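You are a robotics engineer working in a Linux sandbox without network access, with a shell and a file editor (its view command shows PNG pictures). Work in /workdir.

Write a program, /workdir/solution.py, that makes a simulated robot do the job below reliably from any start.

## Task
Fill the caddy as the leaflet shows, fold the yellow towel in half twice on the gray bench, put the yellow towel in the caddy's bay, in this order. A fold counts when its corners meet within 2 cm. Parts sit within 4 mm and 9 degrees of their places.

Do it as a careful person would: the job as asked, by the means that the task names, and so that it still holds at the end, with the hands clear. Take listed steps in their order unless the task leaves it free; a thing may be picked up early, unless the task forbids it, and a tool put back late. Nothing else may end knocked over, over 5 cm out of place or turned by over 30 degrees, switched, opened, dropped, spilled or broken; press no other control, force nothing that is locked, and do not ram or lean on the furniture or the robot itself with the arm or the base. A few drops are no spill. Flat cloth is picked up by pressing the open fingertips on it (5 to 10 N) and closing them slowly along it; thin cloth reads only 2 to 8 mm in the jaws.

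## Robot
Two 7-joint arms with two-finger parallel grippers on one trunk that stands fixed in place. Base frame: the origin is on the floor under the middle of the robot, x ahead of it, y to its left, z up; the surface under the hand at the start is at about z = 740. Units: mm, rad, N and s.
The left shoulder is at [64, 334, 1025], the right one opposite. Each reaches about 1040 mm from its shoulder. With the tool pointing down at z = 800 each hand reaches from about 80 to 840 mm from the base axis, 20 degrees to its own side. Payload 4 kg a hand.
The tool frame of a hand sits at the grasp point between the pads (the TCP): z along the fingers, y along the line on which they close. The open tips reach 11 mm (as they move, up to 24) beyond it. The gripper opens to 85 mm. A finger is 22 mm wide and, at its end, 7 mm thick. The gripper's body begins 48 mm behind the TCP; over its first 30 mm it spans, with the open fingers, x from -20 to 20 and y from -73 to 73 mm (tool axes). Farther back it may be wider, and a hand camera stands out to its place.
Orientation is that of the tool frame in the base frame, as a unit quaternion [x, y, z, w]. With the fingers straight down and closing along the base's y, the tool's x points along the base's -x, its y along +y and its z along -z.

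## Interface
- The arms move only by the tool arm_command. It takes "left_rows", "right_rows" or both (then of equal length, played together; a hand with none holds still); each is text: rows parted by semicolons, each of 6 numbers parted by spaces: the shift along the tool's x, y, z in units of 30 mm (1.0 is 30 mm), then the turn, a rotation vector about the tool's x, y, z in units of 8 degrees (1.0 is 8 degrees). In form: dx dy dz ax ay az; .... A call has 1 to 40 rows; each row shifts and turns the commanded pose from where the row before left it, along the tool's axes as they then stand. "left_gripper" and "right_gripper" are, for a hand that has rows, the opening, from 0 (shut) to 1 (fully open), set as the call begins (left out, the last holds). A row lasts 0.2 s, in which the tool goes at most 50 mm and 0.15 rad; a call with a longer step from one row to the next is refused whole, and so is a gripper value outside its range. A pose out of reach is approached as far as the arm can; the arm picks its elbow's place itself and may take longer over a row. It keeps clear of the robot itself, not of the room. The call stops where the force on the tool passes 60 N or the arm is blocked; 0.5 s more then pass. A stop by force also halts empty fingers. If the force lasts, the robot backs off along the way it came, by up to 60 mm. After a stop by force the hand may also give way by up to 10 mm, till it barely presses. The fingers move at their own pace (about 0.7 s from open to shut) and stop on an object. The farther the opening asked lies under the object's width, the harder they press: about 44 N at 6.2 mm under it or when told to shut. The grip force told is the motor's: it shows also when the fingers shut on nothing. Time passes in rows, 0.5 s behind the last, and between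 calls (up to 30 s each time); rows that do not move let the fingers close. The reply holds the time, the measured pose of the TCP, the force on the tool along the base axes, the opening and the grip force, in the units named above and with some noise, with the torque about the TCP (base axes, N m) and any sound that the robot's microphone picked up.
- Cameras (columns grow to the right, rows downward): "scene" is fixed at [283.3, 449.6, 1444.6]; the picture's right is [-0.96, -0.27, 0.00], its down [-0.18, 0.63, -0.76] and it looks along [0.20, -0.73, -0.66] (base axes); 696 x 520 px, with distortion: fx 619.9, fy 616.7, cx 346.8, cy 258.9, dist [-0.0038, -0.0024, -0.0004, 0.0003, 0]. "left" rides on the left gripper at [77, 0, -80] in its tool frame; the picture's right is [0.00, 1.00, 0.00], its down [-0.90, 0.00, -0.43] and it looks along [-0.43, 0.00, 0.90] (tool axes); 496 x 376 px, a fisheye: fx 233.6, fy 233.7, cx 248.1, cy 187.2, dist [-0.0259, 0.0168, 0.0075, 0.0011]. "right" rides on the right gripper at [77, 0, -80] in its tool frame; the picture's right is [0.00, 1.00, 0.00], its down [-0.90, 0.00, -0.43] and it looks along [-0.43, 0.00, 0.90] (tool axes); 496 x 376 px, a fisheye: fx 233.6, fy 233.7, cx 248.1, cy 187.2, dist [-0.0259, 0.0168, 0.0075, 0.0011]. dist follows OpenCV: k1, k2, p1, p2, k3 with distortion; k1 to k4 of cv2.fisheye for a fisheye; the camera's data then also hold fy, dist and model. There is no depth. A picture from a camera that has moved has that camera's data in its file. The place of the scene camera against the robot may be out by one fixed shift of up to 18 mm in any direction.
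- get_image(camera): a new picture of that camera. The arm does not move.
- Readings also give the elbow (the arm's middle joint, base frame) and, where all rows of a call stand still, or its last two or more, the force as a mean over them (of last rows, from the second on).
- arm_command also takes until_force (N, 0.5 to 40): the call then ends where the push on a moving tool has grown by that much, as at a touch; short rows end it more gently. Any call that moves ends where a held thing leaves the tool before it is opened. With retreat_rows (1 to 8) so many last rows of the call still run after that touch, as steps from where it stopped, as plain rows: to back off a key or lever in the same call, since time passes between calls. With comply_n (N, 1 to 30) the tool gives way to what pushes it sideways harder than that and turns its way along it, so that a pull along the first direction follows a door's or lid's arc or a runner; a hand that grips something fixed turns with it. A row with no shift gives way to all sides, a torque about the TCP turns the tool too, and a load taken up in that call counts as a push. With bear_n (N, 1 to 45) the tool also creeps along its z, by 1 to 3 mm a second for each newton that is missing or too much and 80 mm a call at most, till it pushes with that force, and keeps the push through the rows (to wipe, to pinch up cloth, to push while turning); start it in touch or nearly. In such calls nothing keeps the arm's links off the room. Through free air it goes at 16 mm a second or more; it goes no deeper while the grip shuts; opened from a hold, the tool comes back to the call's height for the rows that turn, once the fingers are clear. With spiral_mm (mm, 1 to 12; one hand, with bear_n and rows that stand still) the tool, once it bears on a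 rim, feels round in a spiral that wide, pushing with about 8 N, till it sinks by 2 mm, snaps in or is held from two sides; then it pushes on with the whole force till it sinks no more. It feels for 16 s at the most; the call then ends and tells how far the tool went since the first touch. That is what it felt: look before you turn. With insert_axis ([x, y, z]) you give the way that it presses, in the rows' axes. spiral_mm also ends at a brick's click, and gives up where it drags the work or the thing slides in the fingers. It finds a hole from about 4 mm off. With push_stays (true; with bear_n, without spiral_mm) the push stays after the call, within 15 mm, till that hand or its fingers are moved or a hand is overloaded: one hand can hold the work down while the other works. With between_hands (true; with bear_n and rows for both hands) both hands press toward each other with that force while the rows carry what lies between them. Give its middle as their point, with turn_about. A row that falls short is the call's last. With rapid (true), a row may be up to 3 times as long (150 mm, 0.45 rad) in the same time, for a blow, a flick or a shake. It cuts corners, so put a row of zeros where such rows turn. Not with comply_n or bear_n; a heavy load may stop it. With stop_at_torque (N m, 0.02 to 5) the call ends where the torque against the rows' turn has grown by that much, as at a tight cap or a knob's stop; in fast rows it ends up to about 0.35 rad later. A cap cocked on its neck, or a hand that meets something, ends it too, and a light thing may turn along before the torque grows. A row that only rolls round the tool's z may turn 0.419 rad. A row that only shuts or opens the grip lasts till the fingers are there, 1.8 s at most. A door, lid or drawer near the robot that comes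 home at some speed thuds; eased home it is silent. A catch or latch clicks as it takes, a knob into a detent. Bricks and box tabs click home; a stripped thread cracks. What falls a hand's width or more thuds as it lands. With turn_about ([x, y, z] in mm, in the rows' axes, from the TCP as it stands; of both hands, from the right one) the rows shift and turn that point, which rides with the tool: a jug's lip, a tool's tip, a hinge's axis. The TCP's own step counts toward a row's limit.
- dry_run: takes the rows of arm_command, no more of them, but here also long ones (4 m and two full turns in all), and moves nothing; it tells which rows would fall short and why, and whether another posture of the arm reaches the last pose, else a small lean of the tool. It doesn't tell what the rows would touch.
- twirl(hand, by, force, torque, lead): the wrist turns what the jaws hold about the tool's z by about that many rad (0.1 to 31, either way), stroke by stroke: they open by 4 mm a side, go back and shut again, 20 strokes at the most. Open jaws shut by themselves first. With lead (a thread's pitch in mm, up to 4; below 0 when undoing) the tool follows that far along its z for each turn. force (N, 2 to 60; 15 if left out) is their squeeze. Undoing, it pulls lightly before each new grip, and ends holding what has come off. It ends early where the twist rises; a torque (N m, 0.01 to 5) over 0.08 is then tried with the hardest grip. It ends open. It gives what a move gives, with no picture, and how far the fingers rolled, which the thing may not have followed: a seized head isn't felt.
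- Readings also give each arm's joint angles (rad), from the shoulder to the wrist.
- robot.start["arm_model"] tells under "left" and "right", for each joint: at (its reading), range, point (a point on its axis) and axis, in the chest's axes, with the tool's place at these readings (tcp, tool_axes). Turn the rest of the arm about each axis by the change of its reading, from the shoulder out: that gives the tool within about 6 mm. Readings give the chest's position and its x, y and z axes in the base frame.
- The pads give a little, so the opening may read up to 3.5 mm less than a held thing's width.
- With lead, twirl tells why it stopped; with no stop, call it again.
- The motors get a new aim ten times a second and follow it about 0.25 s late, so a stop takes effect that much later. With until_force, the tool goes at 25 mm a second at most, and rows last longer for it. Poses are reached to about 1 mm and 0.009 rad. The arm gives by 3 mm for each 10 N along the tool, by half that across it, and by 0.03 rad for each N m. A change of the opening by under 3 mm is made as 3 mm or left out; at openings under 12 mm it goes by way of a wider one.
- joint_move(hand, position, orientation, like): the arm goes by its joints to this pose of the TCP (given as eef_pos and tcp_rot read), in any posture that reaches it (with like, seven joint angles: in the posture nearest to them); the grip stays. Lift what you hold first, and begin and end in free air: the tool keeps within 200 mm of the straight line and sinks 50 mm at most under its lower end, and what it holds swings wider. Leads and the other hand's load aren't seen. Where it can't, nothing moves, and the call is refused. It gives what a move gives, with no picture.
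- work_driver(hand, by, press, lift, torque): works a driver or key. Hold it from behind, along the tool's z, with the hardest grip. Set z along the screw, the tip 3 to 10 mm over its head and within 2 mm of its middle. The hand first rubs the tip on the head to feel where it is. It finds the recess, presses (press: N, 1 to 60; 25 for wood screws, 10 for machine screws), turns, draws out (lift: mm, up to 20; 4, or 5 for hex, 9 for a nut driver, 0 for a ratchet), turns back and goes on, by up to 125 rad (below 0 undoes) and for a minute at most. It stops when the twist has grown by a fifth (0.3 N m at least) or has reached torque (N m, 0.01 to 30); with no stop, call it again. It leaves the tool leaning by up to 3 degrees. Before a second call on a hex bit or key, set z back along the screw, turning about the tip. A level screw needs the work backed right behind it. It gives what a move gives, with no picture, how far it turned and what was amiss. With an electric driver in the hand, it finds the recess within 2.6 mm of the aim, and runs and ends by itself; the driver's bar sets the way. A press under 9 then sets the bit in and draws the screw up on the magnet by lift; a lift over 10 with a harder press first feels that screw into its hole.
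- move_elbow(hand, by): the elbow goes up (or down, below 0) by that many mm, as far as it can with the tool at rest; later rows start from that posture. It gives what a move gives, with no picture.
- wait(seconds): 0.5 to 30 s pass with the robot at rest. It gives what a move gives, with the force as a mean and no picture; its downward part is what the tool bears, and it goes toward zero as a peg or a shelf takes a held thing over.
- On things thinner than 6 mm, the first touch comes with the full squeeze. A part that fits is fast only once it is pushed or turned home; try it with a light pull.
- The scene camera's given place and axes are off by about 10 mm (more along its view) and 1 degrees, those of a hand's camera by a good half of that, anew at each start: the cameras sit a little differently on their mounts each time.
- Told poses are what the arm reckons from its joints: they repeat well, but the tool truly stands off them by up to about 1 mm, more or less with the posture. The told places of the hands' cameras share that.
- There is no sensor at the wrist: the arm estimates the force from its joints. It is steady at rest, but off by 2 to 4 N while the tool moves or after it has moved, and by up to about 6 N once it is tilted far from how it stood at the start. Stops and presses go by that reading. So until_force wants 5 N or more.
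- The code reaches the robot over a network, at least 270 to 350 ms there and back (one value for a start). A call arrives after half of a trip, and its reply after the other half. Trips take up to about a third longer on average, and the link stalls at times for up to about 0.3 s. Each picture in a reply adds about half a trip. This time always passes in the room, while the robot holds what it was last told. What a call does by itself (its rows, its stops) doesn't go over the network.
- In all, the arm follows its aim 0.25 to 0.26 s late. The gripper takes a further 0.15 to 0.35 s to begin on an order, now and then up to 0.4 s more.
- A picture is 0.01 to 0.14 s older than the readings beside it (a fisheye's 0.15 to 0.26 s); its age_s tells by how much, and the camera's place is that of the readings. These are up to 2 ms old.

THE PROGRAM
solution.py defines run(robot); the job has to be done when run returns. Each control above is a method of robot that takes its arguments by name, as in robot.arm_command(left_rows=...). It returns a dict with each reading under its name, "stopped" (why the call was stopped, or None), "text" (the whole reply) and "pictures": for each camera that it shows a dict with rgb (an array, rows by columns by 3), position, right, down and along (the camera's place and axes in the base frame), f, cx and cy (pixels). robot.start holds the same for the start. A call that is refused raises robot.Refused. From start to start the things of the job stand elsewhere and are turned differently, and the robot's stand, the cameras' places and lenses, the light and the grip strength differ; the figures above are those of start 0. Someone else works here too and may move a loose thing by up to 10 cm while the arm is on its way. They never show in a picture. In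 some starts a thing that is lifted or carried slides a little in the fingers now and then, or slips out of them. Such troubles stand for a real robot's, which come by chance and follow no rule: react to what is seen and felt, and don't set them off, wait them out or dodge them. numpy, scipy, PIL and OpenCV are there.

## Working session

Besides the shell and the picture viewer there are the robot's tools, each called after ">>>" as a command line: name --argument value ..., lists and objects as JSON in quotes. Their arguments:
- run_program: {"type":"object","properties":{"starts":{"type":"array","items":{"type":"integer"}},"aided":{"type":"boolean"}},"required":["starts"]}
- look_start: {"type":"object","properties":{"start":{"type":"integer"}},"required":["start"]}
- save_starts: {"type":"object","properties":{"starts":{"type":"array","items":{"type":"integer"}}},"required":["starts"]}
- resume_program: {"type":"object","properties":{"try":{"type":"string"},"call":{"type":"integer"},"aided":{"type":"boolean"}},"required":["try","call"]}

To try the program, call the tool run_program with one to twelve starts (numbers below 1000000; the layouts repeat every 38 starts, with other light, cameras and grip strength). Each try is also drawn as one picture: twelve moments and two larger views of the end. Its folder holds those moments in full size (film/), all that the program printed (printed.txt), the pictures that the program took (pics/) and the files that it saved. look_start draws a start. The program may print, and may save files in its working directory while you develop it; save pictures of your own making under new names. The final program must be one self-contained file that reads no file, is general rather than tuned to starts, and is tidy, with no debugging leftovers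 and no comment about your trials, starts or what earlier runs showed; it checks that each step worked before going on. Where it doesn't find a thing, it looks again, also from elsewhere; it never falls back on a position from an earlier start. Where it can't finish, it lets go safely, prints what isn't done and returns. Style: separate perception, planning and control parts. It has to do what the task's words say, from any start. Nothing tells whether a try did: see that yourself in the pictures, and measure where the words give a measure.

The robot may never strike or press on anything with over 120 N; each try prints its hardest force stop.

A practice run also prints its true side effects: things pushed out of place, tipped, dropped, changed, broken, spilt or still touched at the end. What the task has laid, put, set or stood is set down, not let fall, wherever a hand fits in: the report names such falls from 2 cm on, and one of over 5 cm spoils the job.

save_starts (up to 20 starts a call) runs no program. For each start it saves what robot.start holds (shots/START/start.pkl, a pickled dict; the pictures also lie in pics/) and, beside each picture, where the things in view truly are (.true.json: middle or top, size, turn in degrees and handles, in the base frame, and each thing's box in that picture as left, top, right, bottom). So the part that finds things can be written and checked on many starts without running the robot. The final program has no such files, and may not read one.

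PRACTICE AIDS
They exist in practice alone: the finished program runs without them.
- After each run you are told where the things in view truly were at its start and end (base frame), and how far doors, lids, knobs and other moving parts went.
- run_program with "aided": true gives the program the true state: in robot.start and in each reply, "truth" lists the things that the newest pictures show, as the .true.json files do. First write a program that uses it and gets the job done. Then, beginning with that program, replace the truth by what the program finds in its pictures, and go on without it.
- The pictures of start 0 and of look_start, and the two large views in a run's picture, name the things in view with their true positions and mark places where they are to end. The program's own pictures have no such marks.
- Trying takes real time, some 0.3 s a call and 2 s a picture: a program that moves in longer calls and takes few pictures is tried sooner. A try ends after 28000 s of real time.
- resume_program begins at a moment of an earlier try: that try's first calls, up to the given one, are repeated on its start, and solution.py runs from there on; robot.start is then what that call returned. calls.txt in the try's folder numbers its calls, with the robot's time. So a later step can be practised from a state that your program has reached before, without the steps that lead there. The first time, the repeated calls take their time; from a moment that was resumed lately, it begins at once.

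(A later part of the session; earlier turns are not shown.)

```bash
cd /workdir && cat src/44_pack.py src/34_grips.py
```

```text
# ============================================================================
# Control: filling the caddy
# ============================================================================

HOLE_DEPTH = INSERT_Z - FLOOR_Z
# Where a part is tried if it lands on its hole's rim: along the pads, and across them.
PROBES = ((0, 0), (1.6, 0), (-1.6, 0), (0, 1.3), (0, -1.3), (3.2, 0), (-3.2, 0), (4.8, 0), (-4.8, 0))
BLADE_PROBES = ((0, 0), (0, 1.3), (0, -1.3), (1.8, 0), (-1.8, 0))


class Packer:
    """Takes the parts to their holes, one by one."""

    def __init__(self, arm, scene):
        self.arm, self.scene = arm, scene

    def fill(self):
        for _ in range(3):
            for part in KIT:
                self.seat(part)
            if self.check():
                return
        raise Trouble("the parts do not stay in their holes")

    def seat(self, part):
        for _ in range(8):
            if self.scene.is_seated(part):
                return
            self.advance(part)
        raise Trouble(f"the {part.name} could not be set in its hole")

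    def check(self):
        """Look the filled caddy over; a part that it does not show is sought."""
        arm, scene = self.arm, self.scene
        watch_caddy(arm, scene)
        views = [view_caddy(arm, scene, aside, 260) for aside in (-110, 110)]
        for part in KIT:
            if scene.finding_in_hole(part, views).likeness < 0.2:
                self.find_again(part, scene.hole(part).p, 170)
        return all(map(scene.is_seated, KIT))

    def advance(self, part):
        """Move a part once, and find out where that has left it."""
        arm, scene = self.arm, self.scene
        found = scene.parts[part]
        if tilt_of(found.pose) > 3 and not found.inspected:
            self.find_again(part, found.pose.apply(part.middle), 60)
        plan = plan_step(arm.reach, scene, part)
        if plan is None:
            raise Trouble(f"there is no way to take hold of the {part.name}")
        try:
            held = self.pick(part, plan)
            if distance(plan.target.p, scene.hole(part).p) < 1:
                self.insert(part, plan, held)
            else:
                self.set_down(part, plan.grip, plan.target, held)
        except Trouble as trouble:
            print(f"{part.name}: {trouble}")
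            last = arm.pose.p if part not in scene.parts else scene.parts[part].pose.p
            self.let_go(part)
            self.find_again(part, last, 170)

    def find_again(self, part, near, radius):
        if not inspect(self.arm, self.scene, part, near, radius):
            comb_bench(self.arm, self.scene, part)

    def let_go(self, part):
        """Open the jaws, after lowering whatever is still in them till it rests, and rise."""
        arm = self.arm
        if part not in self.scene.parts and arm.holds():
            arm.move(arm.pose.at_height(BENCH_Z), until_force=8)
        arm.set_opening(min(arm.width + 16, FULL_OPENING))
        arm.shift(max(880 - arm.pose.p[2], 20) * UP, step=25)

    def sighted(self, part, plan, views, allowance=0.0):
        """Keep a plan on its part, which the last of the views must still show; tells the pose of the grasp."""
        before = self.scene.parts[part]
        if not self.scene.confirm(part, views[-1:], allowance):
            raise Trouble("it is not where it was")
        if len(views) > 1:
            self.scene.parts[part] = before
            self.scene.confirm(part, views, allowance)
        plan.start = self.scene.parts[part].pose @ before.pose.inverse() @ plan.start
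        return plan.start @ plan.grip.tool

    def pick(self, part, plan):
        """Grip a part and lift it off; tells its pose in the tool frame."""
        arm, grip, relief = self.arm, plan.grip, Relief(self.scene)
        above = (plan.start @ grip.tool).shifted(70 * UP)
        arm.go(beside(arm.reach, above, 70) if part.is_blade else above, relief, grip.opening)
        views = [arm.look()]
        grasp = self.sighted(part, plan, views)
        arm.move(grasp.shifted(70 * UP), grasp.shifted(55 * UP), settle=0)
        if arm.move(grasp, until_force=12):
            raise Trouble("the fingers met something")
        grasp = self.sighted(part, plan, views + [arm.look()], 0.17)
        if not arm.is_at(grasp, 1.5):
            arm.move(grasp, step=4)
        held = centred(part, arm.pose.inverse() @ plan.start, grip)
        arm.set_opening(0)
        if abs(arm.width - grip.width) > 3.5:
            raise Trouble("the jaws did not close on it")
        del self.scene.parts[part]
        arm.shift(25 * UP, step=12, settle=0)
        return held

    def carry(self, part, target, held):
        """Bring a held part over a target pose; tells a view from there and how it now sits in the fingers."""
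        arm = self.arm
        arm.go((target @ held.inverse()).shifted(32 * UP), Relief(self.scene), load=held.apply(part.vertices))
        view = arm.look()
        if not arm.holds():
            raise Trouble("it slipped from the fingers")
        return view, self.scene.held_pose(part, view, held)

    def insert(self, part, plan, held):
        arm, scene = self.arm, self.scene
        target = scene.caddy.inverse() @ plan.target
        for _ in range(3):
            view, held = self.carry(part, scene.caddy @ target, held)
            if not scene.confirm_caddy(view, part.shapes(arm.pose @ held)):
                find_caddy_again(arm, scene, held.apply(part.vertices))
            place = scene.caddy @ target @ held.inverse()
            if arm.is_at(place.shifted(32 * UP), 8):
                break
        if not self.feel_into_hole(part, place):
            arm.shift(25 * UP, step=12)
            grip = replace(plan.grip, tool=held.inverse())
            aside, _ = best_target(arm.reach, Relief(scene), grip, aside_targets(arm.reach, scene, part, 0), arm.joints)
            if aside is None:
                raise Trouble("it did not go into its hole")
            return self.set_down(part, grip, aside, held)
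        scene.parts[part] = Finding(scene.hole(part), 0.0, False)
        if not scene.confirm_in_hole(part, self.release(plan.grip)):
            scene.parts[part].pose = scene.hole(part).shifted(10 * UP)
            raise Trouble("it does not stand in its hole")

    def feel_into_hole(self, part, place):
        """Lower a held part into its hole, trying round about if it lands on the rim.

        A blade that stops part way down has turned in the fingers on an end of its slot.
        """
        arm = self.arm
        across = unit(at_height(place.R[:, 1], 0))
        for along, sideways in BLADE_PROBES if part.is_blade else PROBES:
            bottom = place.shifted(along * np.cross(across, UP) + sideways * across)
            arm.move(bottom.shifted((HOLE_DEPTH + 4) * UP), step=8)
            for force in (8, 14):
                arm.move(bottom.shifted(-3 * UP), until_force=force)
                short = arm.pose.p[2] - bottom.p[2]
                if not 2.5 < short < HOLE_DEPTH - 3:
                    break
            if not arm.holds():
                raise Trouble("it slipped from the fingers")
            if short < HOLE_DEPTH - 4:
                return short < 2.5 or not part.is_blade
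            arm.shift(5 * UP, settle=0)
        return False

    def set_down(self, part, grip, target, held):
        _, held = self.carry(part, target, held)
        place = target @ held.inverse()
        self.arm.move(place.shifted(16 * UP), step=10, settle=0)
        self.arm.move(place.shifted(-8 * UP), until_force=15 if part.is_blade else 7)
        self.scene.parts[part] = Finding(target, 0.0, True, inspected=True)
        if not self.scene.confirm(part, self.release(grip)):
            raise Trouble("it is not as it was set down")

    def release(self, grip):
        """Ease off, open the jaws and rise; tells two views of what they held."""
        arm = self.arm
        arm.move(arm.pose, settle=0)
        arm.set_opening(grip.release)
        arm.shift(85 * UP, step=20)
        views = [arm.look()]
        arm.go(beside(arm.reach, arm.aim, 90), Relief(self.scene))
        return views + [arm.look()]


# ============================================================================
# Planning: how to take a part and put it somewhere
# ============================================================================

MARGIN_COSTS = np.array([5.0, 2.0, 0.6, 0.0])
AWKWARD = 9.0     # cost beyond which a part is rather stood up first than taken straight to its hole
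PAD_DEPTH = 11.0  # how far from the fingertips the pads meet a part


@dataclass
class Grip:
    """A way to hold a part: the tool's pose in the part's frame, and the jaws' openings."""
    tool: Pose
    width: float
    opening: float
    cost: float = 0.0

    @property
    def release(self):
        return min(self.width + 12, FULL_OPENING)


@dataclass
class Transfer:
    """A grip on a part that is at `start` and is to go to `target`."""
    grip: Grip
    start: Pose
    target: Pose
    cost: float


def grips(part, pose):
    """Grips with the fingers across the part and pointing down, more or less."""
    def grip(point, R, width, extra, cost):
        tool = Pose(point, R).backed(fingertip_reach(width) - PAD_DEPTH)
        return Grip(tool, width, min(width + extra, FULL_OPENING), cost + 0.8 * (extra < 20))

    upward = pose.R[2]
    upright = abs(upward[2]) > 0.95
    if part.is_blade:
        spins, holds = ((0, 180), ((12, BLADE_LENGTH),)) if abs(upward[0]) > 0.9 else ((90, -90), part.holds)
    else:
        spins, holds = range(0, 360, 15) if upright else bearing(upward) + vec(0, 180, 18, -18, 162, 198), part.holds
    for spin, lean in itertools.product(spins, range(-180, 180, 15 if upright and not part.is_blade else 5)):
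        R = hand_down(spin, lean)
        if (pose.R @ R)[2, 2] < -0.5:
            for (rank, (height, width)), extra in itertools.product(enumerate(holds), (22, 10)):
                if not part.has_flats(height) or abs(wrap(spin, 90)) < 5:
                    yield grip(height * UP, R, width, extra, 0.2 * rank ** 2 + 3 * abs((pose.R @ R)[2, 1]))
    if not (upright or part.is_blade) and part.height < FULL_OPENING - 15:
        for side, lean, aside, extra in itertools.product((90, -90), range(-45, 46, 15), (0, 6, -6), (22, 10)):
            R = pose.R.T @ hand_down(bearing(pose.R[:, 2]) + side, lean)
            yield grip(part.middle + aside * R[:, 0], R, part.height, extra, 2 + abs(aside) / 6)


def posture_cost(reach, poses):
    """How awkward tool poses are for the arm; infinite out of its reach."""
    q, slack = reach.posture(poses)
    R = stacked(poses)[1]
    lean, camera_low = np.arccos(np.clip(-R[:, 2, 2], -1, 1)), np.maximum(-R[:, 2, 0], 0)
    cost = (4 * np.maximum(0.5 - slack, 0) + 1.5 * lean ** 2 + camera_low + 0.4 * np.abs(q[:, 4])
            + 0.12 * q[:, 6] ** 2 + 4 * np.maximum(0.45 - np.abs(q[:, 5]), 0))
    return np.where(slack > 0.04, cost, np.inf), q


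def room_cost(reliefs, poses, opening, width):
    """How tight tool poses are; infinite where the hand would touch. The fingers may go round the part."""
    fingers, body = hand_points(opening)
    fingers = np.vstack([fingers, hand_points(width)[0]])
    free = (reliefs[0].rise(poses, fingers) < -0.9) & (reliefs[1].rise(poses, body) < -8)
    return np.where(free, MARGIN_COSTS[:, None], np.inf).min(axis=0)


def raised_off_floor(grip, part, pose):
    """The grip with the fingertips kept over what the part rests on; None if too little of it is then held."""
    tool, floor = pose @ grip.tool, pose.apply(part.vertices)[:, 2].min()
    lowest = min(tool.apply(box_corners(*pad))[:, 2].min() for pad in hand_boxes(grip.width)[:2])
    lift = max(floor + 1.5 - lowest, 0)
    bite = tool.apply(vec(0, 0, fingertip_reach(grip.width) - PAD_DEPTH))[2] - lowest - lift
    if bite < 1.4:
        return None
    tool = pose.inverse() @ tool.shifted(lift * UP)
    return Grip(tool, grip.width, grip.opening, grip.cost + 0.3 * max(7 - bite, 0))


def feasible_grips(reach, reliefs, part, pose):
    """The best grips of each kind that the arm can take, each with its cost and joint angles."""
    options = [raised_off_floor(grip, part, pose) for grip in grips(part, pose)]
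    kinds = {}
    for grip in filter(None, options):
        kinds.setdefault((grip.opening, grip.width), []).append(grip)
    found = []
    for (opening, width), kind in kinds.items():
        poses = [pose @ grip.tool for grip in kind]
        cost, q = posture_cost(reach, poses)
        cost = cost + room_cost(reliefs, poses, opening, width) + [grip.cost for grip in kind]
        found += [entry for entry in zip(cost, kind, q) if np.isfinite(entry[0])]
    return sorted(found, key=lambda entry: entry[0])


def best_target(reach, relief, grip, targets, now):
    """Of (pose, cost) pairs for a gripped part, the pose best reached from joint angles `now`, and its cost."""
    poses = [target @ grip.tool for target, _ in targets]
    cost, q = posture_cost(reach, poses)
    cost = cost + 0.25 * np.abs(q - now)[:, 4:].sum(axis=1) + [extra for _, extra in targets]
    best = [index for index in np.argsort(cost)[:30] if np.isfinite(cost[index])]
    if not best:
        return None, np.inf
    cost = cost[best] + room_cost((relief, relief), [poses[index] for index in best], grip.release, grip.width)
    return targets[best[cost.argmin()]][0], cost.min()


def plan_transfer(reach, scene, part, targets):
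    """The cheapest way to take a part from where it is to one of the targets, or None."""
    reliefs = Relief(scene, without=part), Relief(scene)
    pose, best = scene.parts[part].pose, Transfer(None, None, None, np.inf)
    for start in (pose, reversed_pose(part, pose)) if part.is_reversible else (pose,):
        for cost, grip, q in feasible_grips(reach, reliefs, part, start)[:150]:
            if cost < best.cost:
                target, placing = best_target(reach, reliefs[0], grip, targets, q)
                if cost + placing < best.cost:
                    best = Transfer(grip, start, target, cost + placing)
    return best if best.grip else None


def centred(part, held, grip):
    """A part's pose in the tool frame once the closing pads have centred and squared it."""
    closing, axis = vec(0, 1, 0), held.R[:, 2]
    on_faces = part.is_blade or abs(axis @ closing) > 0.9
    across = held.R @ grip.tool.R[:, 1] if on_faces else unit(closing - axis * (axis @ closing))
    pads = held.apply(grip.tool.apply(vec(0, 0, 12)))
    return held.turned(rot_vector(swing_between(across, closing)), pads).shifted(-pads[1] * closing)


def vantage(reach, relief, point, camera, now, facing=None):
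    """A tool pose with the camera at or near a place from which it sees a point well, or None."""
    inward = unit(at_height(reach.shoulder - camera, 0))
    poses, costs = [], []
    for pull, turn, lean in itertools.product((0, 60, 130, 220), range(-180, 180, 15), range(0, 61, 10)):
        R, place = hand_down(turn, lean), camera + pull * inward
        aim = np.degrees(np.arccos(np.clip(R @ CAMERA_AIM @ unit(point - place), -1, 1)))
        if aim < 24:
            poses.append(Pose(place - R @ CAMERA_AT, R))
            costs.append(pull / 30 + (aim / 16) ** 2 + (0 if facing is None else abs(wrap(turn - facing)) / 15))
    cost, q = posture_cost(reach, poses)
    cost = cost + costs + 0.3 * np.abs(q - now)[:, 4:].sum(axis=1)
    cost[relief.rise(poses, np.vstack(hand_points(FULL_OPENING)))[-1] > -20] = np.inf
    return poses[cost.argmin()] if np.isfinite(cost.min()) else None


def beside(reach, pose, length):
    """A tool pose moved along the jaws' line, to the side that suits the arm."""
    poses = [pose.shifted(side * length * unit(at_height(pose.R[:, 1], 0))) for side in (1, -1)]
    return poses[posture_cost(reach, poses)[0].argmin()]


def hole_targets(scene, part):
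    hole, turns = scene.hole(part), part.turns or 24
    return [(hole @ Pose(np.zeros(3), rot_z(360 * k / turns)), 0.0) for k in range(turns)]


def aside_targets(reach, scene, part, tilt):
    """Poses of a part standing (tilt 0) or lying on free spots, each with the cost of taking it up again."""
    targets = []
    for spot, yaw in itertools.product(Relief(scene, without=part).free_spots(scene), range(0, 360, 30)):
        pose = resting(part, rot_z(yaw) @ rot_y(tilt), spot, spot[2])
        hands = [hand_down(yaw + 180, 40), hand_down(yaw, -35)] if tilt else [hand_down(yaw + 90), hand_down(yaw - 90)]
        targets.append((pose, posture_cost(reach, [Pose(spot + 35 * UP, R) for R in hands])[0].min()))
    return targets


def plan_step(reach, scene, part):
    """A transfer into the part's hole or, failing that, one that leaves it better placed."""
    plan = plan_transfer(reach, scene, part, hole_targets(scene, part))
    if plan is not None and plan.cost < AWKWARD:
        return plan
    standing = plan_transfer(reach, scene, part, aside_targets(reach, scene, part, 0))
    if plan is not None and (standing is None or standing.cost > plan.cost - 1 or tilt_of(plan.start) < 20):
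        return plan
    return standing or plan_transfer(reach, scene, part, aside_targets(reach, scene, part, part.lying))
```

```bash
cd /workdir && cat src/20_view.py src/26_scene.py
```

```text
# ============================================================================
# Perception: pictures
# ============================================================================

# Mean and spread of log(red / green), log(blue / green) and log(brightness), against the bench's.
COLOURS = {
    "bench": ((0.0, 0.0, -0.06), (0.03, 0.035, 0.17)),
    "wood": ((0.18, -0.28, 0.0), (0.05, 0.06, 0.28)),
    "shaded wood": ((0.28, -0.45, -0.7), (0.08, 0.08, 0.3)),
    "green": ((-0.36, -0.19, -0.35), (0.09, 0.07, 0.4)),
    "yellow": ((0.16, -0.68, -0.15), (0.08, 0.17, 0.35)),
    "red": ((0.93, -0.16, -0.55), (0.17, 0.08, 0.32)),
    "orange": ((0.54, -0.33, -0.37), (0.09, 0.07, 0.27)),
    "blue": ((-0.3, 0.42, -0.33), (0.13, 0.1, 0.33)),
    "bamboo": ((0.17, -0.35, -0.15), (0.065, 0.07, 0.35)),
    "brown": ((0.26, -0.17, -0.8), (0.065, 0.09, 0.33)),
    "black": ((0.07, -0.04, -0.95), (0.055, 0.075, 0.36)),
    "white": ((0.02, -0.01, 0.15), (0.04, 0.045, 0.2)),
}
BACKDROP = ("bench", "wood", "green", "yellow")
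WOODS = ("wood", "shaded wood")
DARKS = ("black", "brown", "shaded wood")  # these tint one another
DISTINCT = ("bench", "green", "yellow", "red", "orange", "blue", "brown", "black")


class View:
    """A picture of a hand's fisheye camera, with the camera's place corrected by `mount`."""

    def __init__(self, picture, mount, tool, opening):
        self.rgb = np.asarray(picture["rgb"], np.float32)
        self.focal = vec(picture["f"], picture["fy"])
        self.centre = vec(picture["cx"], picture["cy"])
        self.dist = np.array(picture["dist"], float)
        axes = np.array([picture["right"], picture["down"], picture["along"]], float).T
        self.told = Pose(picture["position"], Rotation.from_matrix(axes).as_matrix())
        self.tool, self.opening = tool, opening
        self._fits, self._tone, self._slopes = {}, None, None
        self.set_mount(mount)

    def set_mount(self, mount):
        self.camera = self.told @ Pose(mount[:3], rot_vector(np.radians(mount[3:])))
        self._margin = 3 if mount.any() else 41
        self._clear = self._ground = None

    def _stretch(self, angle):
        square, k = angle * angle, self.dist
        return 1 + square * (k[0] + square * (k[1] + square * (k[2] + square * k[3])))

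    def project(self, points):
        local = self.camera.local(points)
        off_axis = np.hypot(local[..., 0], local[..., 1]) + 1e-9
        angle = np.minimum(np.arctan2(off_axis, local[..., 2]), 1.5)
        return local[..., :2] * (angle * self._stretch(angle) / off_axis)[..., None] * self.focal + self.centre

    def rays(self, pixels):
        flat = (np.asarray(pixels, float) - self.centre) / self.focal
        radius = angle = np.linalg.norm(flat, axis=-1, keepdims=True) + 1e-9
        for _ in range(6):
            angle = radius / self._stretch(angle)
        return np.concatenate([flat * np.sin(angle) / radius, np.cos(angle)], axis=-1) @ self.camera.R.T

    def on_level(self, pixels, z):
        rays = self.rays(pixels)
        return self.camera.p + rays * (z - self.camera.p[2]) / np.minimum(rays[..., 2:], -0.05)

    def cover(self, shapes, grow=1):
        """Mask of the picture that convex shapes (each a set of points) take up."""
        mask = np.zeros(self.rgb.shape[:2], np.uint8)
        for points in shapes:
            if len(points) == 8 and np.ptp(points, axis=0).max() > 100:
                points = np.linspace(points[:, None], points[None], 7).reshape(-1, 3)
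            fill_hull(mask, self.project(points), 1)
        return cv2.dilate(mask, np.ones((grow, grow), np.uint8)) > 0

    @property
    def clear(self):
        """1 where the picture shows the room, 0 on the hand and outside the lens."""
        if self._clear is None:
            rows, columns = np.indices(self.rgb.shape[:2])
            lens = np.hypot(columns - self.centre[0], rows - self.centre[1]) < 1.04 * self.focal[0]
            hand = self.cover([self.tool.apply(box_corners(*box)) for box in hand_boxes(self.opening)[:9]],
                              self._margin)
            self._clear = (lens & ~hand).astype(np.float32)
        return self._clear

    @property
    def ground(self):
        """For each pixel, where its ray meets the bench's level."""
        if self._ground is None:
            self._ground = self.on_level(np.dstack(np.indices(self.rgb.shape[:2])[::-1]), BENCH_Z)
        return self._ground

    @property
    def tone(self):
        """The picture in the terms of COLOURS."""
        if self._tone is None:
            red, green, blue = cv2.split(cv2.GaussianBlur(self.rgb, (0, 0), 0.7) + 6)
            light = (red + green + blue) / 3
            tone = np.log(cv2.merge([red / green, blue / green, light]))
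            gray = (self.clear > 0) & (light > 80) & (np.maximum(red, green) < 255)
            usual = vec(0.07, -0.13, np.log(170))
            for spread in (0.2, 0.08, 0.05):
                gray &= np.abs(tone[..., :2] - usual[:2]).max(axis=-1) < spread
                if gray.sum() > 200:
                    usual = np.median(tone[gray], axis=0)
            self._tone = tone - usual.astype(np.float32)
        return self._tone

    @property
    def slopes(self):
        """The picture's gradients along its columns and rows."""
        if self._slopes is None:
            self._slopes = np.gradient(cv2.GaussianBlur(self.rgb, (0, 0), 0.9), axis=(1, 0))
        return self._slopes

    def fit(self, colour):
        """Log likelihood of each pixel under one colour."""
        if colour not in self._fits:
            mean, spread = (np.array(values, np.float32) for values in COLOURS[colour])
            miss = (((self.tone - mean) / spread) ** 2).sum(axis=-1)
            self._fits[colour] = -4.5 * np.log1p(miss / 6) - np.log(spread).sum()
        return self._fits[colour]

    def evidence(self, colour, rivals):
        """From -1 to 1 for each pixel: does it show this colour rather than a rival? 0 where unseen."""
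        best = np.max([self.fit(rival) - 1.5 * ({colour, rival} <= set(DARKS)) for rival in rivals if rival != colour],
                      axis=0)
        return np.tanh((self.fit(colour) - np.maximum(best, -1.0)) / 3) * self.clear

    def sample(self, image, points):
        return sample(image, self.project(points))


def sample(image, pixels):
    """Values of an image at pixels (n, m, 2); 0 outside of it."""
    return cv2.remap(image, np.asarray(pixels, np.float32), None, cv2.INTER_LINEAR)


def fill_hull(image, pixels, value):
    hull = cv2.convexHull(np.asarray(pixels, np.float32))
    cv2.fillConvexPoly(image, np.round(hull * 16).astype(np.int32), value, shift=4)


def disc(radius):
    size = 2 * int(radius) + 1
    return cv2.getStructuringElement(cv2.MORPH_ELLIPSE, (size, size))


class Grid:
    """A level raster in some frame; rows run along its x, columns along its y."""

    def __init__(self, x0, x1, y0, y1, step, frame=None):
        self.step, self.origin = step, vec(x0, y0)
        self.frame = frame or Pose(np.zeros(3))
        self.x, self.y = np.meshgrid(np.arange(x0, x1, step), np.arange(y0, y1, step), indexing="ij")

    def points(self, z):
        return self.frame.apply(np.dstack([self.x, self.y, np.full(self.x.shape, z - self.frame.p[2])]))

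    def place(self, row, column, z=BENCH_Z):
        return at_height(self.frame.apply(np.r_[self.origin + self.step * vec(row, column), 0]), z)

    def inside(self, x0, x1, y0, y1):
        return (self.x >= x0) & (self.x <= x1) & (self.y >= y0) & (self.y <= y1)

    def blend(self, views, images, z):
        """The mean of one image for each view, laid on the level z, over the views that see each cell."""
        points, total, weight = self.points(z), 0.0, 1e-3
        for view, image in zip(views, images):
            pixels = view.project(points)
            steep = np.clip(unit(view.camera.p - points)[..., 2], 0, 1) ** 3
            total = total + steep * sample(np.float32(image * view.clear), pixels)
            weight = weight + steep * sample(view.clear, pixels)
        return (total / weight).astype(np.float32)

    def evidence(self, views, colour, z):
        return self.blend(views, [view.evidence(colour, BACKDROP) for view in views], z)


# ============================================================================
# Perception: what is known about the things on the bench
# ============================================================================

LIKELY = 0.4  # least likeness at which a part counts as seen


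def least_likeness(part):
    """Bamboo hardly stands out from the wood that it is expected on."""
    return LIKELY - 0.1 * (part.mark == "bamboo")


class Scene:
    """The places of the furniture and the parts, kept up to date from views."""

    def __init__(self, bench, caddy, board, leaflet):
        self.bench, self.caddy, self.board, self.leaflet = bench, caddy, board, leaflet
        self.parts = {}

    def hole(self, part):
        return self.caddy @ Pose([*part.hole[:2], FLOOR_Z - BENCH_Z])

    def stand(self, part):
        return self.board @ Pose([*part.stand, BOARD_Z - BENCH_Z])

    def on_bench(self, points, margin=0.0):
        x0, x1, y0, y1 = self.bench
        x, y = points[..., 0], points[..., 1]
        return (x > x0 + margin) & (x < x1 - margin) & (y > y0 + margin) & (y < y1 - margin)

    def levels(self, point):
        """Heights of the flat tops on which a thing at this point may rest."""
        in_caddy, on_board = self.caddy.local(point)[:2], self.board.local(point)[:2]
        if (np.abs(in_caddy) < CADDY_HALF).all():
            return [INSERT_Z] if in_caddy[0] < INSERT_END else [FLOOR_Z]
        return [BENCH_Z, BOARD_Z] if (np.abs(on_board) < np.add(BOARD_HALF, 5)).all() else [BENCH_Z]

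    def is_seated(self, part):
        if part not in self.parts:
            return False
        pose, hole = self.parts[part].pose, self.hole(part)
        if part.is_reversible and tilt_of(pose) > 90:
            pose = reversed_pose(part, pose)
        turn = abs(wrap(pose.yaw - hole.yaw, 360 / part.turns)) if part.turns else 0.0
        return distance(pose.p, hole.p) < 4.5 and max(tilt_of(pose), turn) < 9

    def furniture(self):
        """Convex shapes of everything but the parts, the towel and the bench."""
        x, y = CADDY_HALF
        caddy = [(-x, x, -y, y, FLOOR_Z), (-x, INSERT_END, -y, y, INSERT_Z), (-x, WALL - x, -y, y, RIM_Z),
                 (x - WALL, x, -y, y, RIM_Z), (-x, x, -y, WALL - y, RIM_Z), (-x, x, y - WALL, y, RIM_Z)]
        x, y = BOARD_HALF
        board = [(-x, x, -y, y, BOARD_Z), (*RACK, RACK_Z), (*BRUSH_BLOCK, RACK_Z)]
        return [frame.apply(box_corners(*box[:4], 0, box[4] - BENCH_Z))
                for frame, boxes in ((self.caddy, caddy), (self.board, board)) for box in boxes] + self.leaflet_steps()

    def leaflet_steps(self):
        x, y = np.add(LEAFLET_HALF, 3)
        return [self.leaflet.apply(box_corners(x * (2 * s - 1), x, -y, y, 0, (s + 0.02) * LEAFLET_HEIGHT))
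                for s in np.arange(0, 1, 0.025)]

    def part_shapes(self, without=None):
        return [shape for part, found in self.parts.items() if part is not without for shape in part.shapes(found.pose)]

    def lookalikes(self, view, colour):
        """Mask of where a view has other things in this colour: the leaflet, wood, holes and the floor."""
        x, y = np.add(LEAFLET_HALF, 5)
        shapes = [self.leaflet.apply(np.vstack([box_corners(-x, x, -y, y, 0, 0)[::2],
                                                box_corners(x, x, -y, y, 0, LEAFLET_HEIGHT + 5)[:4]]))]
        if colour == "bamboo":
            furniture = self.furniture()
            shapes += [furniture[1], *furniture[6:9]]
        if colour in ("black", "brown"):
            shapes += [self.caddy.apply(box_corners(x - a, x + a, y - b, y + b, 20, 21))
                       for x, y, a, b in (part.hole for part in KIT)]
            return view.cover(shapes) | ~self.on_bench(view.ground, 4)
        return view.cover(shapes, 5)

    def sights(self, part, views, near=None):
        """The views' sights of a part. Other parts hide it; with `near`, only those in front of that point."""
        sights = []
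        for view in views:
            shapes = self.part_shapes(without=part)
            if near is not None:
                depth = distance(near, view.camera.p) + 10
                shapes = [shape for shape in shapes if distance(shape.mean(axis=0), view.camera.p) < depth]
            sights.append(Sight(view, part, view.cover(shapes, 3), partial(self.lookalikes, view)))
        return sights

    def confirm(self, part, views, allowance=0.0):
        """Renew a part's place if the views show it about where it was."""
        old = self.parts[part]
        sights = self.sights(part, views, old.pose.apply(part.middle))
        ways = ON_A_LEVEL if old.level else 0.4 * ANY_WAY
        options = [track(sights, old.pose, 0.3 * ways, old.floor, FINE), track(sights, old.pose, ways, old.floor)]
        scores = [likeness(sights, pose, old.floor) - 0.02 * min(distance(pose.p, old.pose.p), 4) for pose in options]
        if max(scores) < least_likeness(part) - allowance:
            return False
        pose = options[int(np.argmax(scores))]
        if part.is_blade and old.floor == RACK_Z:
            pose = self.place_in_rack(part, pose)
        self.parts[part] = replace(old, pose=pose, likeness=max(scores))
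        return True

    def place_in_rack(self, part, seen):
        """The coloured ribs tell where the rack is, and the rack tells where the bamboo rib is."""
        if part.mark == "bamboo":
            return self.stand(part) if distance(seen.p, self.stand(part).p) < 6 else seen
        self.board = self.board.shifted(seen.p - self.stand(part).p)
        return seen

    def finding_in_hole(self, part, views):
        """How a part that is in its hole stands or leans there; a blade may ride on an end of its slot."""
        hole, findings = self.hole(part), []
        sights = self.sights(part, views, hole.apply(part.middle))
        ways = np.vstack([0.05 * ON_A_LEVEL, turning_ways(part, hole, hole.p + 7 * UP, 0.05 * np.eye(3)[:2])])
        starts = [hole] + [hole @ Pose([0, -7 * side, 7.5], rot_x(-11 * side)) for side in (1, -1) if part.is_blade]
        for start in starts:
            pose = track(sights, start, ways, INSERT_Z, (5, 4, 3) + FINE)
            findings.append(Finding(pose, likeness(sights, pose, INSERT_Z), False, INSERT_Z, True))
        return max(findings, key=lambda finding: finding.likeness - 0.003 * tilt_of(finding.pose))

    def confirm_in_hole(self, part, views):
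        self.parts[part] = self.finding_in_hole(part, views)
        return self.parts[part].likeness > least_likeness(part) - 0.05 and self.is_seated(part)

    def confirm_caddy(self, view, held=(), guess=None):
        """Renew the caddy's place from a view, past the shapes of a held thing; False if it isn't there."""
        seated = [part for part in KIT if self.is_seated(part)]
        empty = [part for part in KIT if part not in seated]
        hidden = view.cover(self.part_shapes() + list(held), 7)
        if guess is not None:
            caddy = track_caddy(view, guess, empty, view.cover(held, 7), (9.0, 6.0, 4.0, 2.5, 1.75))
        else:
            caddy = track_caddy(view, self.caddy, empty, hidden) if view.camera.p[2] > INSERT_Z + 70 else self.caddy
        if caddy is None:
            return False
        for part in seated:
            self.parts[part].pose = caddy @ self.caddy.inverse() @ self.parts[part].pose
        self.caddy = caddy
        return True

    def held_pose(self, part, view, expected):
        """The pose of a held part in the tool frame: as expected, unless the view shows that it has slid.

        A blade is seen edge on, which tells too little.
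        """
        if part.is_blade:
            return expected
        tool = view.tool
        pose, sights = tool @ expected, self.sights(part, [view], tool.p)
        pads = tool.apply(vec(0, 0, 12))
        turns = np.array([0.12 * tool.R[:, 1]] + [0.12 * pose.R[:, 2]] * (part.turns == 4))
        ways = np.vstack([np.c_[4 * tool.R.T[[0, 2]], np.zeros((2, 3))], turning_ways(part, pose, pads, turns)])
        best, score = pose, likeness(sights, pose) + 0.15
        for turn in (np.zeros(3), *(2.5 * turns), *(-2.5 * turns)):
            seen = track(sights, pose.turned(rot_vector(turn), pads), ways)
            drift = np.abs(view.project(seen.apply(part.vertices)) - view.project(pose.apply(part.vertices))).max()
            if drift > 2.5 and likeness(sights, seen) > max(score, LIKELY):
                best, score = seen, likeness(sights, seen)
        return tool.inverse() @ best

    def seek(self, part, views, around=None, radius=0.0):
        """Search the views for a part, anywhere or round a point, and note its place if it is there."""
        self.parts.pop(part, None)
        x0, _, y0, _ = self.bench
        grid = Grid(x0 - 10, x0 + 640, y0, y0 + 1100, 3.0)
        allowed = np.abs(self.leaflet.local(grid.points(BENCH_Z))[..., :2]) > LEAFLET_HALF
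        allowed = allowed.any(axis=-1)
        if around is not None:
            allowed &= np.hypot(grid.x - around[0], grid.y - around[1]) < radius
        findings = search(self.sights(part, views), grid, allowed, self.levels)
        if around is not None and distance(around[:2], self.hole(part).p[:2]) < radius:
            findings.append(self.finding_in_hole(part, views))
        findings = [found for found in findings if found.likeness > LIKELY]
        if findings:
            self.parts[part] = max(findings, key=Finding.merit)
        return part in self.parts

    def check_stands(self, views):
        """Note which parts stand in the drying board."""
        for part in KIT:
            if part.stand and part not in self.parts:
                self.parts[part] = Finding(self.stand(part), 0.0, True, RACK_Z)
                if not self.confirm(part, views, 0.05):
                    del self.parts[part]
```

```bash
cd /workdir && cat lg.sh build.sh rs.sh; cat exp/_th.py exp/_fh.py exp/full.py exp/tw.py exp/tr.py; ./lg.sh 045_start26 "^>" | head -80
```

```text
#!/bin/bash
# lg.sh RUN [pattern]: summary lines of a run's log
d=$(ls -d /workdir/runs/$1* | head -${3:-9}); for r in $d; do echo "== ${r##*/}"; grep -- "${2:-^!!}" $r/log.txt | cut -c1-200; done
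#!/bin/bash
# build.sh [experiment...]: concatenate the sources into solution.py
cd /workdir
if [ -n "$1" ]; then cat $(ls src/[0-8]*.py) src/90_dev.py $(for e in "$@"; do echo exp/$e.py; done) > solution.py; else cat $(ls src/[0-8]*.py) > solution.py; fi
python3 -m py_compile solution.py && wc -l solution.py
python3 tmp/names.py
#!/bin/bash
# rs.sh FROM STEPS FOLDS [exp]: build a resume experiment
cd /workdir; echo "FROM, STEPS, FOLDS = '$1', $2, $3" > exp/_par.py; ./build.sh _th _par ${4:-tr}
def print(*a): log('!!', *a); builtins.print(*a)
def corners(spy): return np.array(spy.truth['yellow towel']['own_corners'], float)
def spread(spy):
    C = corners(spy); return round(max(distance(a, b) for a in C for b in C))
def I(a): return str(np.round(a).astype(int).tolist()).replace(', ', ',')
class Enough(Exception): pass
def towel_hook(spy, limit=99, until=9999):
    count = [0]
    def before(name):
        f = getattr(Folder, name)
        def g(self, *a, **k):
            count[0] += 1
            if count[0] > limit or spy.last['time'] > until: raise Enough()
            log('!! STEP', name, f'#{spy.n} t{spy.last["time"]}'); return f(self, *a, **k)
        setattr(Folder, name, g)
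    for n in ('fetch', 'open_out', 'lay_anew', 'fold_sheet', 'fold_strip', 'stow'): before(n)
    def looked(self, o, *a, **k):
        sc = self.scene
        pickle.dump(dict(bench=sc.bench, frames=[(f.p, f.R) for f in (sc.caddy, sc.board, sc.leaflet)], mount=self.right.mount), open('scene.pkl', 'wb'))
        if 'yellow towel' not in spy.truth: return
        C = corners(spy); p = o.panel(10)
        if misfit(p, self.folds) < 4:
            F = Pose(p.middle, rot_z(p.direction)); L = F.local(C)
            pairs = sorted(distance(a, b) for a, b in itertools.combinations(C, 2))
            log(f'!!   panel#{spy.n} f{self.folds} m{misfit(p, self.folds):.2f}', I(p.middle[:2]), round(p.direction), 'L', p.lengths, 'W', p.widths, 'stray', I(p.strays), 'blunt', I(p.blunts), 'C', I(L), I([pairs[:4], pairs[:2], pairs[-1:]][self.folds]))
        else: log(f'!!   look#{spy.n}', f'area {o.area / np.prod(TOWEL):.2f}', 'cut', len(o.cut), 'C', I(C - self.site.corner))
    wrapm(Folder, 'look', looked)
    def pinched(self, r, holds, station, *a, **k):
        if 'yellow towel' not in spy.truth: return
        C = corners(spy)
        log('!!   pinch', *[f"{arm.side[0]} w{arm.width} at{I(self.fingertips(arm)[:2] - self.site.corner[:2])} corner {min(distance(c, arm.pose.apply(FINGERTIPS)) for c in C):.0f}" for arm in holds])
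    wrapm(Folder, 'pinch', pinched)
    def caught(self, r, arm):
        C = corners(spy); k = np.argmin([distance(c, arm.pose.p) for c in C])
        log(f'!!   caught {arm.side[0]} w{arm.width} L{r:.0f} corner{k}', I(arm.pose.local(C[k])), 'z', I(C[:, 2]))
    wrapm(Folder, 'catch_lowest', caught)
    f = hanging_tip
    def tip(views, top, bite):
        t = f(views, top, bite); C = corners(spy); log('!!   tip', None if t is None else I(t - top), 'true', I(C[C[:, 2].argmin()] - top)); return t
    globals()['hanging_tip'] = tip
def load_scene(rig, run):
    d = pickle.load(open(f'/workdir/runs/{run}/scene.pkl', 'rb')); rig.right.mount = d['mount']
    return Scene(d['bench'], *[Pose(*f) for f in d['frames']])
def hook(spy):
    def err(part, pose):
        t = spy.truth.get(part.name)
        return f"err{pose.apply(part.middle) - t['centre']} tilt {tilt_of(pose):.1f}/{t['tilt']}" + (f" yaw {wrap(pose.yaw - t['yaw'] - 90, 90):.1f}" if part.turns else '') if t else ''
    def found(tag):
        def after(sc, r, part, *a, **k):
            f = sc.parts.get(part); log('>', tag, part.name, r, f and f'{f.likeness:.2f} ' + err(part, f.pose))
        return after
    for n in ('confirm', 'confirm_in_hole', 'seek'): wrapm(Scene, n, found(n))
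    wrapm(Scene, 'finding_in_hole', lambda sc, r, part, v: log('> inhole', part.name, f'{r.likeness:.2f}', err(part, r.pose)))
    wrapm(Scene, 'held_pose', lambda sc, r, part, view, exp: log('> held', 'slid' if distance(r.p, exp.p) > 0.01 else 'same', r.p - exp.p, f'L{likeness(sc.sights(part, [view], view.tool.p), view.tool @ r):.2f}', err(part, view.tool @ r)))
    def cad(sc, r, *a):
        t = spy.truth['green caddy']; log('> caddy', r, np.round(sc.caddy.p[:2], 2).tolist(), f'{sc.caddy.yaw:.2f}', t['centre'], t['yaw'] + 90)
    wrapm(Scene, 'confirm_caddy', cad)
    f = Packer.feel_into_hole
    def lower(self, part, place):
        r = f(self, part, place); log('> lowered', r, self.arm.pose.p - place.p); return r
    Packer.feel_into_hole = lower
    g = Packer.pick
    def pick(self, part, plan):
        fl = lambda P: f"{wrap(bearing(P.R[:,1])+90):.0f}/{np.degrees(np.arcsin(P.R[2,0])):.0f}"
        log('>> PLAN', part.name, f'{plan.cost:.1f}', (plan.start @ plan.grip.tool).p, fl(plan.start @ plan.grip.tool), '->', (plan.target @ plan.grip.tool).p, fl(plan.target @ plan.grip.tool), plan.grip.opening)
        return g(self, part, plan)
    Packer.pick = pick
job = run
def run(robot):
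    spy = Spy(robot); hook(spy); towel_hook(spy, 14, 1300)
    wrapm(Packer, 'fill', lambda s, r: log(f'!! FILLED #{spy.n} t{spy.last["time"]}'))
    try: job(spy)
    except Enough: print('ENOUGH')
    log('!! END spread', spread(spy), f't{spy.last["time"]}')
def run(robot):
    spy = Spy(robot); rig = Rig(spy); towel_hook(spy, 7, 330)
    try:
        scene, views = survey(rig); folder = Folder(rig, scene)
        calibrate_camera(rig.right, scene, views); scene.bench = find_bench(views); log('> mount', rig.right.mount.round(2).tolist())
        folder.fold_and_stow(); print('DONE', spread(spy), I(scene.caddy.local(corners(spy))))
    except (Trouble, Enough) as t: print('FAILED', t)
def run(robot):
    spy = Spy(robot); rig = Rig(spy); towel_hook(spy, STEPS, spy.last['time'] + 300)
    try:
        scene = load_scene(rig, f'{FROM}_start{START}'); folder = Folder(rig, scene); folder.place = folder.site.at(170, 170); folder.folds = FOLDS
        folder.fold_and_stow(); print('DONE', spread(spy), I(scene.caddy.local(corners(spy))))
    except (Trouble, Enough) as t: print('FAILED', t)
== 045_start26
> confirm red rib True 0.64 err[ 0.7 -1.   0.2] tilt 0.0/0 yaw 1.1
> confirm blue rib True 0.75 err[ 0.4 -0.4  0.2] tilt 0.0/0 yaw 0.0
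> confirm bamboo rib True 0.51 err[ 0.4 -1.1  0.2] tilt 0.0/0 yaw -0.1
> confirm slip brush True 0.39 err[-0.5 -1.2  0. ] tilt 0.0/0
> seek slip jar True 0.69 err[-0.2  0.2  0. ] tilt 0.0/0
> seek texture roller True 0.71 err[-0.6  0.3  0. ] tilt 0.0/0
> seek round stamp True 0.73 err[-0.5  0.2  0. ] tilt 0.0/0
> seek square stamp True 0.60 err[-0.   0.5 -0.3] tilt 92.9/93 yaw 0.5
>> PLAN red rib 1.5 [ 540.7 -527.   799.3] 92/0 -> [ 439.8 -186.6  796.3] 81/0 28
> confirm red rib True 0.78 err[ 0.5 -0.5  0.2] tilt 0.0/0 yaw -0.7
> confirm red rib True 0.76 err[ 0.6 -1.   0.2] tilt 0.0/0 yaw -0.4
> confirm red rib True 0.82 err[ 0.6 -0.6  0.2] tilt 0.0/0 yaw -0.5
> held same [0. 0. 0.] L0.63 err[-0.  -1.  -0.5] tilt 0.4/0 yaw -0.4
> caddy True [484.81, -244.64] -9.69 [486.0, -245.0, 755.0] -10.0
> lowered True [-0.1 -0.1  0.1]
> inhole red rib 0.73 err[-0.4 -0.1  0.2] tilt 0.3/0 yaw 0.2
> confirm_in_hole red rib True 0.73 err[-0.4 -0.1  0.2] tilt 0.3/0 yaw 0.2
>> PLAN blue rib 2.3 [ 626.4 -525.4  799.3] 91/0 -> [ 400.3 -179.3  796.3] 80/0 28
> confirm blue rib True 0.79 err[-0.4 -0.4  0.2] tilt 0.0/0 yaw 0.4
> confirm blue rib True 0.75 err[ 0.  -1.2  0.2] tilt 0.0/0 yaw -0.2
> confirm blue rib True 0.76 err[-0.1 -0.9  0.2] tilt 0.0/0 yaw -0.3
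> held same [0. 0. 0.] L0.64 err[-0.1 -0.6 -0.1] tilt 0.2/0 yaw 0.2
> caddy True [484.77, -244.95] -9.84 [486.0, -245.0, 755.0] -10.0
> lowered True [0.5 0.4 0.3]
> inhole blue rib 0.79 err[-0.3 -1.   0.2] tilt 1.0/0 yaw -0.0
> confirm_in_hole blue rib True 0.79 err[-0.3 -1.   0.2] tilt 1.0/0 yaw -0.0
>> PLAN bamboo rib 2.1 [ 583.4 -524.9  799.2] 91/-5 -> [ 361.3 -171.4  796.2] 80/-5 28
> confirm bamboo rib True 0.48 err[-0.1 -1.6  0.2] tilt 0.0/0 yaw -0.1
> confirm bamboo rib True 0.46 err[-0.1 -1.6  0.2] tilt 0.0/0 yaw -0.1
> confirm bamboo rib True 0.46 err[-0.1 -1.6  0.2] tilt 0.0/0 yaw -0.1
> held same [0. 0. 0.] L0.16 err[ 0.9 -0.8 -0.5] tilt 0.2/0 yaw 0.1
> caddy True [484.77, -244.95] -9.84 [486.0, -245.0, 755.0] -10.0
> lowered True [-0.5 -0.7  0.2]
> inhole bamboo rib 0.55 err[-0.  -0.4  0.2] tilt 0.4/0 yaw -0.1
> confirm_in_hole bamboo rib True 0.55 err[-0.  -0.4  0.2] tilt 0.4/0 yaw -0.1
>> PLAN slip jar 0.7 [ 344.8 -687.8  785.9] 14/0 -> [ 417.6 -254.4  791.9] 80/0 59
> confirm slip jar True 0.73 err[ 0.4 -0.3  0. ] tilt 0.0/0
> confirm slip jar True 0.65 err[ 1.3 -0.4  0. ] tilt 0.0/0
> confirm slip jar True 0.70 err[ 0.9 -0.4  0. ] tilt 0.0/0
> held slid [-1.3 -0.   1.5] L0.73 err[-0.2  0.1 -1.4] tilt 1.3/0
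> caddy True [485.5, -245.37] -9.58 [486.0, -245.0, 755.0] -10.0
> lowered True [ 0.2 -0.4 -0.8]
> inhole slip jar 0.74 err[-0.4  0.4  0. ] tilt 1.5/0
> confirm_in_hole slip jar True 0.74 err[-0.4  0.4  0. ] tilt 1.5/0
>> PLAN texture roller 0.8 [ 477.4 -639.7  807.2] -14/-0 -> [ 412.9 -316.9  813.2] 35/-0 42
> confirm texture roller True 0.71 err[0.1 0.2 0. ] tilt 0.0/0
> confirm texture roller True 0.68 err[ 0.1 -0.1  0. ] tilt 0.0/0
> confirm texture roller True 0.73 err[ 0.1 -0.   0. ] tilt 0.0/0
> held same [0. 0. 0.] L0.68 err[ 0.2  0.1 -0.2] tilt 0.2/0
> caddy True [485.28, -245.18] -9.43 [486.0, -245.0, 755.0] -10.0
> lowered True [ 0.4 -0.5  0.2]
> inhole texture roller 0.74 err[-0.1  1.   0. ] tilt 0.2/0
> confirm_in_hole texture roller True 0.74 err[-0.1  1.   0. ] tilt 0.2/0
>> PLAN round stamp 1.7 [ 505.5 -719.8  792.2] 14/-0 -> [ 355.8 -240.6  798.2] 81/0 42
> confirm round stamp True 0.72 err[-0.7  0.4  0. ] tilt 0.0/0
> confirm round stamp True 0.65 err[-0.5 -0.   0. ] tilt 0.0/0
> confirm round stamp True 0.70 err[-0.6  0.1  0. ] tilt 0.0/0
> held same [0. 0. 0.] L0.51 err[-0.1 -0.3 -0.1] tilt 0.3/0
> caddy True [485.74, -245.74] -9.53 [486.0, -245.0, 755.0] -10.0
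> lowered True [-0.6 -0.3  0.6]
> inhole round stamp 0.51 err[-0.1 -0.2  0. ] tilt 1.3/0
> confirm_in_hole round stamp True 0.51 err[-0.1 -0.2  0. ] tilt 1.3/0
> seek square stamp True 0.62 err[-0.4  0.6 -0.3] tilt 92.9/93 yaw 0.6
>> PLAN square stamp 7.0 [ 651.9 -382.9  764.2] 9/15 -> [ 743.3 -500.   764.2] 0/15 74.0
> confirm square stamp True 0.69 err[ 0.1  0.4 -0.3] tilt 92.9/93 yaw 0.4
> confirm square stamp True 0.79 err[-0.1  0.6 -0.3] tilt 92.9/93 yaw 0.3
> confirm square stamp True 0.78 err[-0.   0.6 -0.3] tilt 92.9/93 yaw 0.3
> held same [ 0.  0. -0.] L0.69 err[0.5 0.5 0.8] tilt 93.0/93 yaw -0.4
> confirm square stamp True 0.66 err[-0.4  0.  -0.3] tilt 92.9/93 yaw 0.1
>> PLAN square stamp 2.7 [ 740.6 -487.5  766.1] -90/-2 -> [ 513.7 -687.2  766.1] -60/-2 42
> confirm square stamp True 0.55 err[-0.6  0.1 -0.3] tilt 92.9/93 yaw 0.1
> confirm square stamp True 0.66 err[-0.7  0.5 -0.3] tilt 92.9/93 yaw 0.2
> confirm square stamp True 0.63 err[-0.7  0.4 -0.3] tilt 92.9/93 yaw 0.1
> held same [-0. -0.  0.] L0.66 err[-0.2  0.4 -0.2] tilt 93.2/93 yaw 2.4
> confirm square stamp True 0.51 err[-0.5 -0.  -0.3] tilt 92.9/93 yaw -0.6
>> PLAN square stamp 4.2 [ 508.7 -678.9  766.7] -61/43 -> [ 431.5 -542.8  796.1] -120/-50 42
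> confirm square stamp True 0.71 err[ 0.1 -0.1 -0.3] tilt 92.9/93 yaw -0.5
> confirm square stamp True 0.63 err[-0.2 -0.2 -0.3] tilt 92.9/93 yaw -0.5
> confirm square stamp True 0.70 err[-0.1 -0.2 -0.3] tilt 92.9/93 yaw -0.5
```

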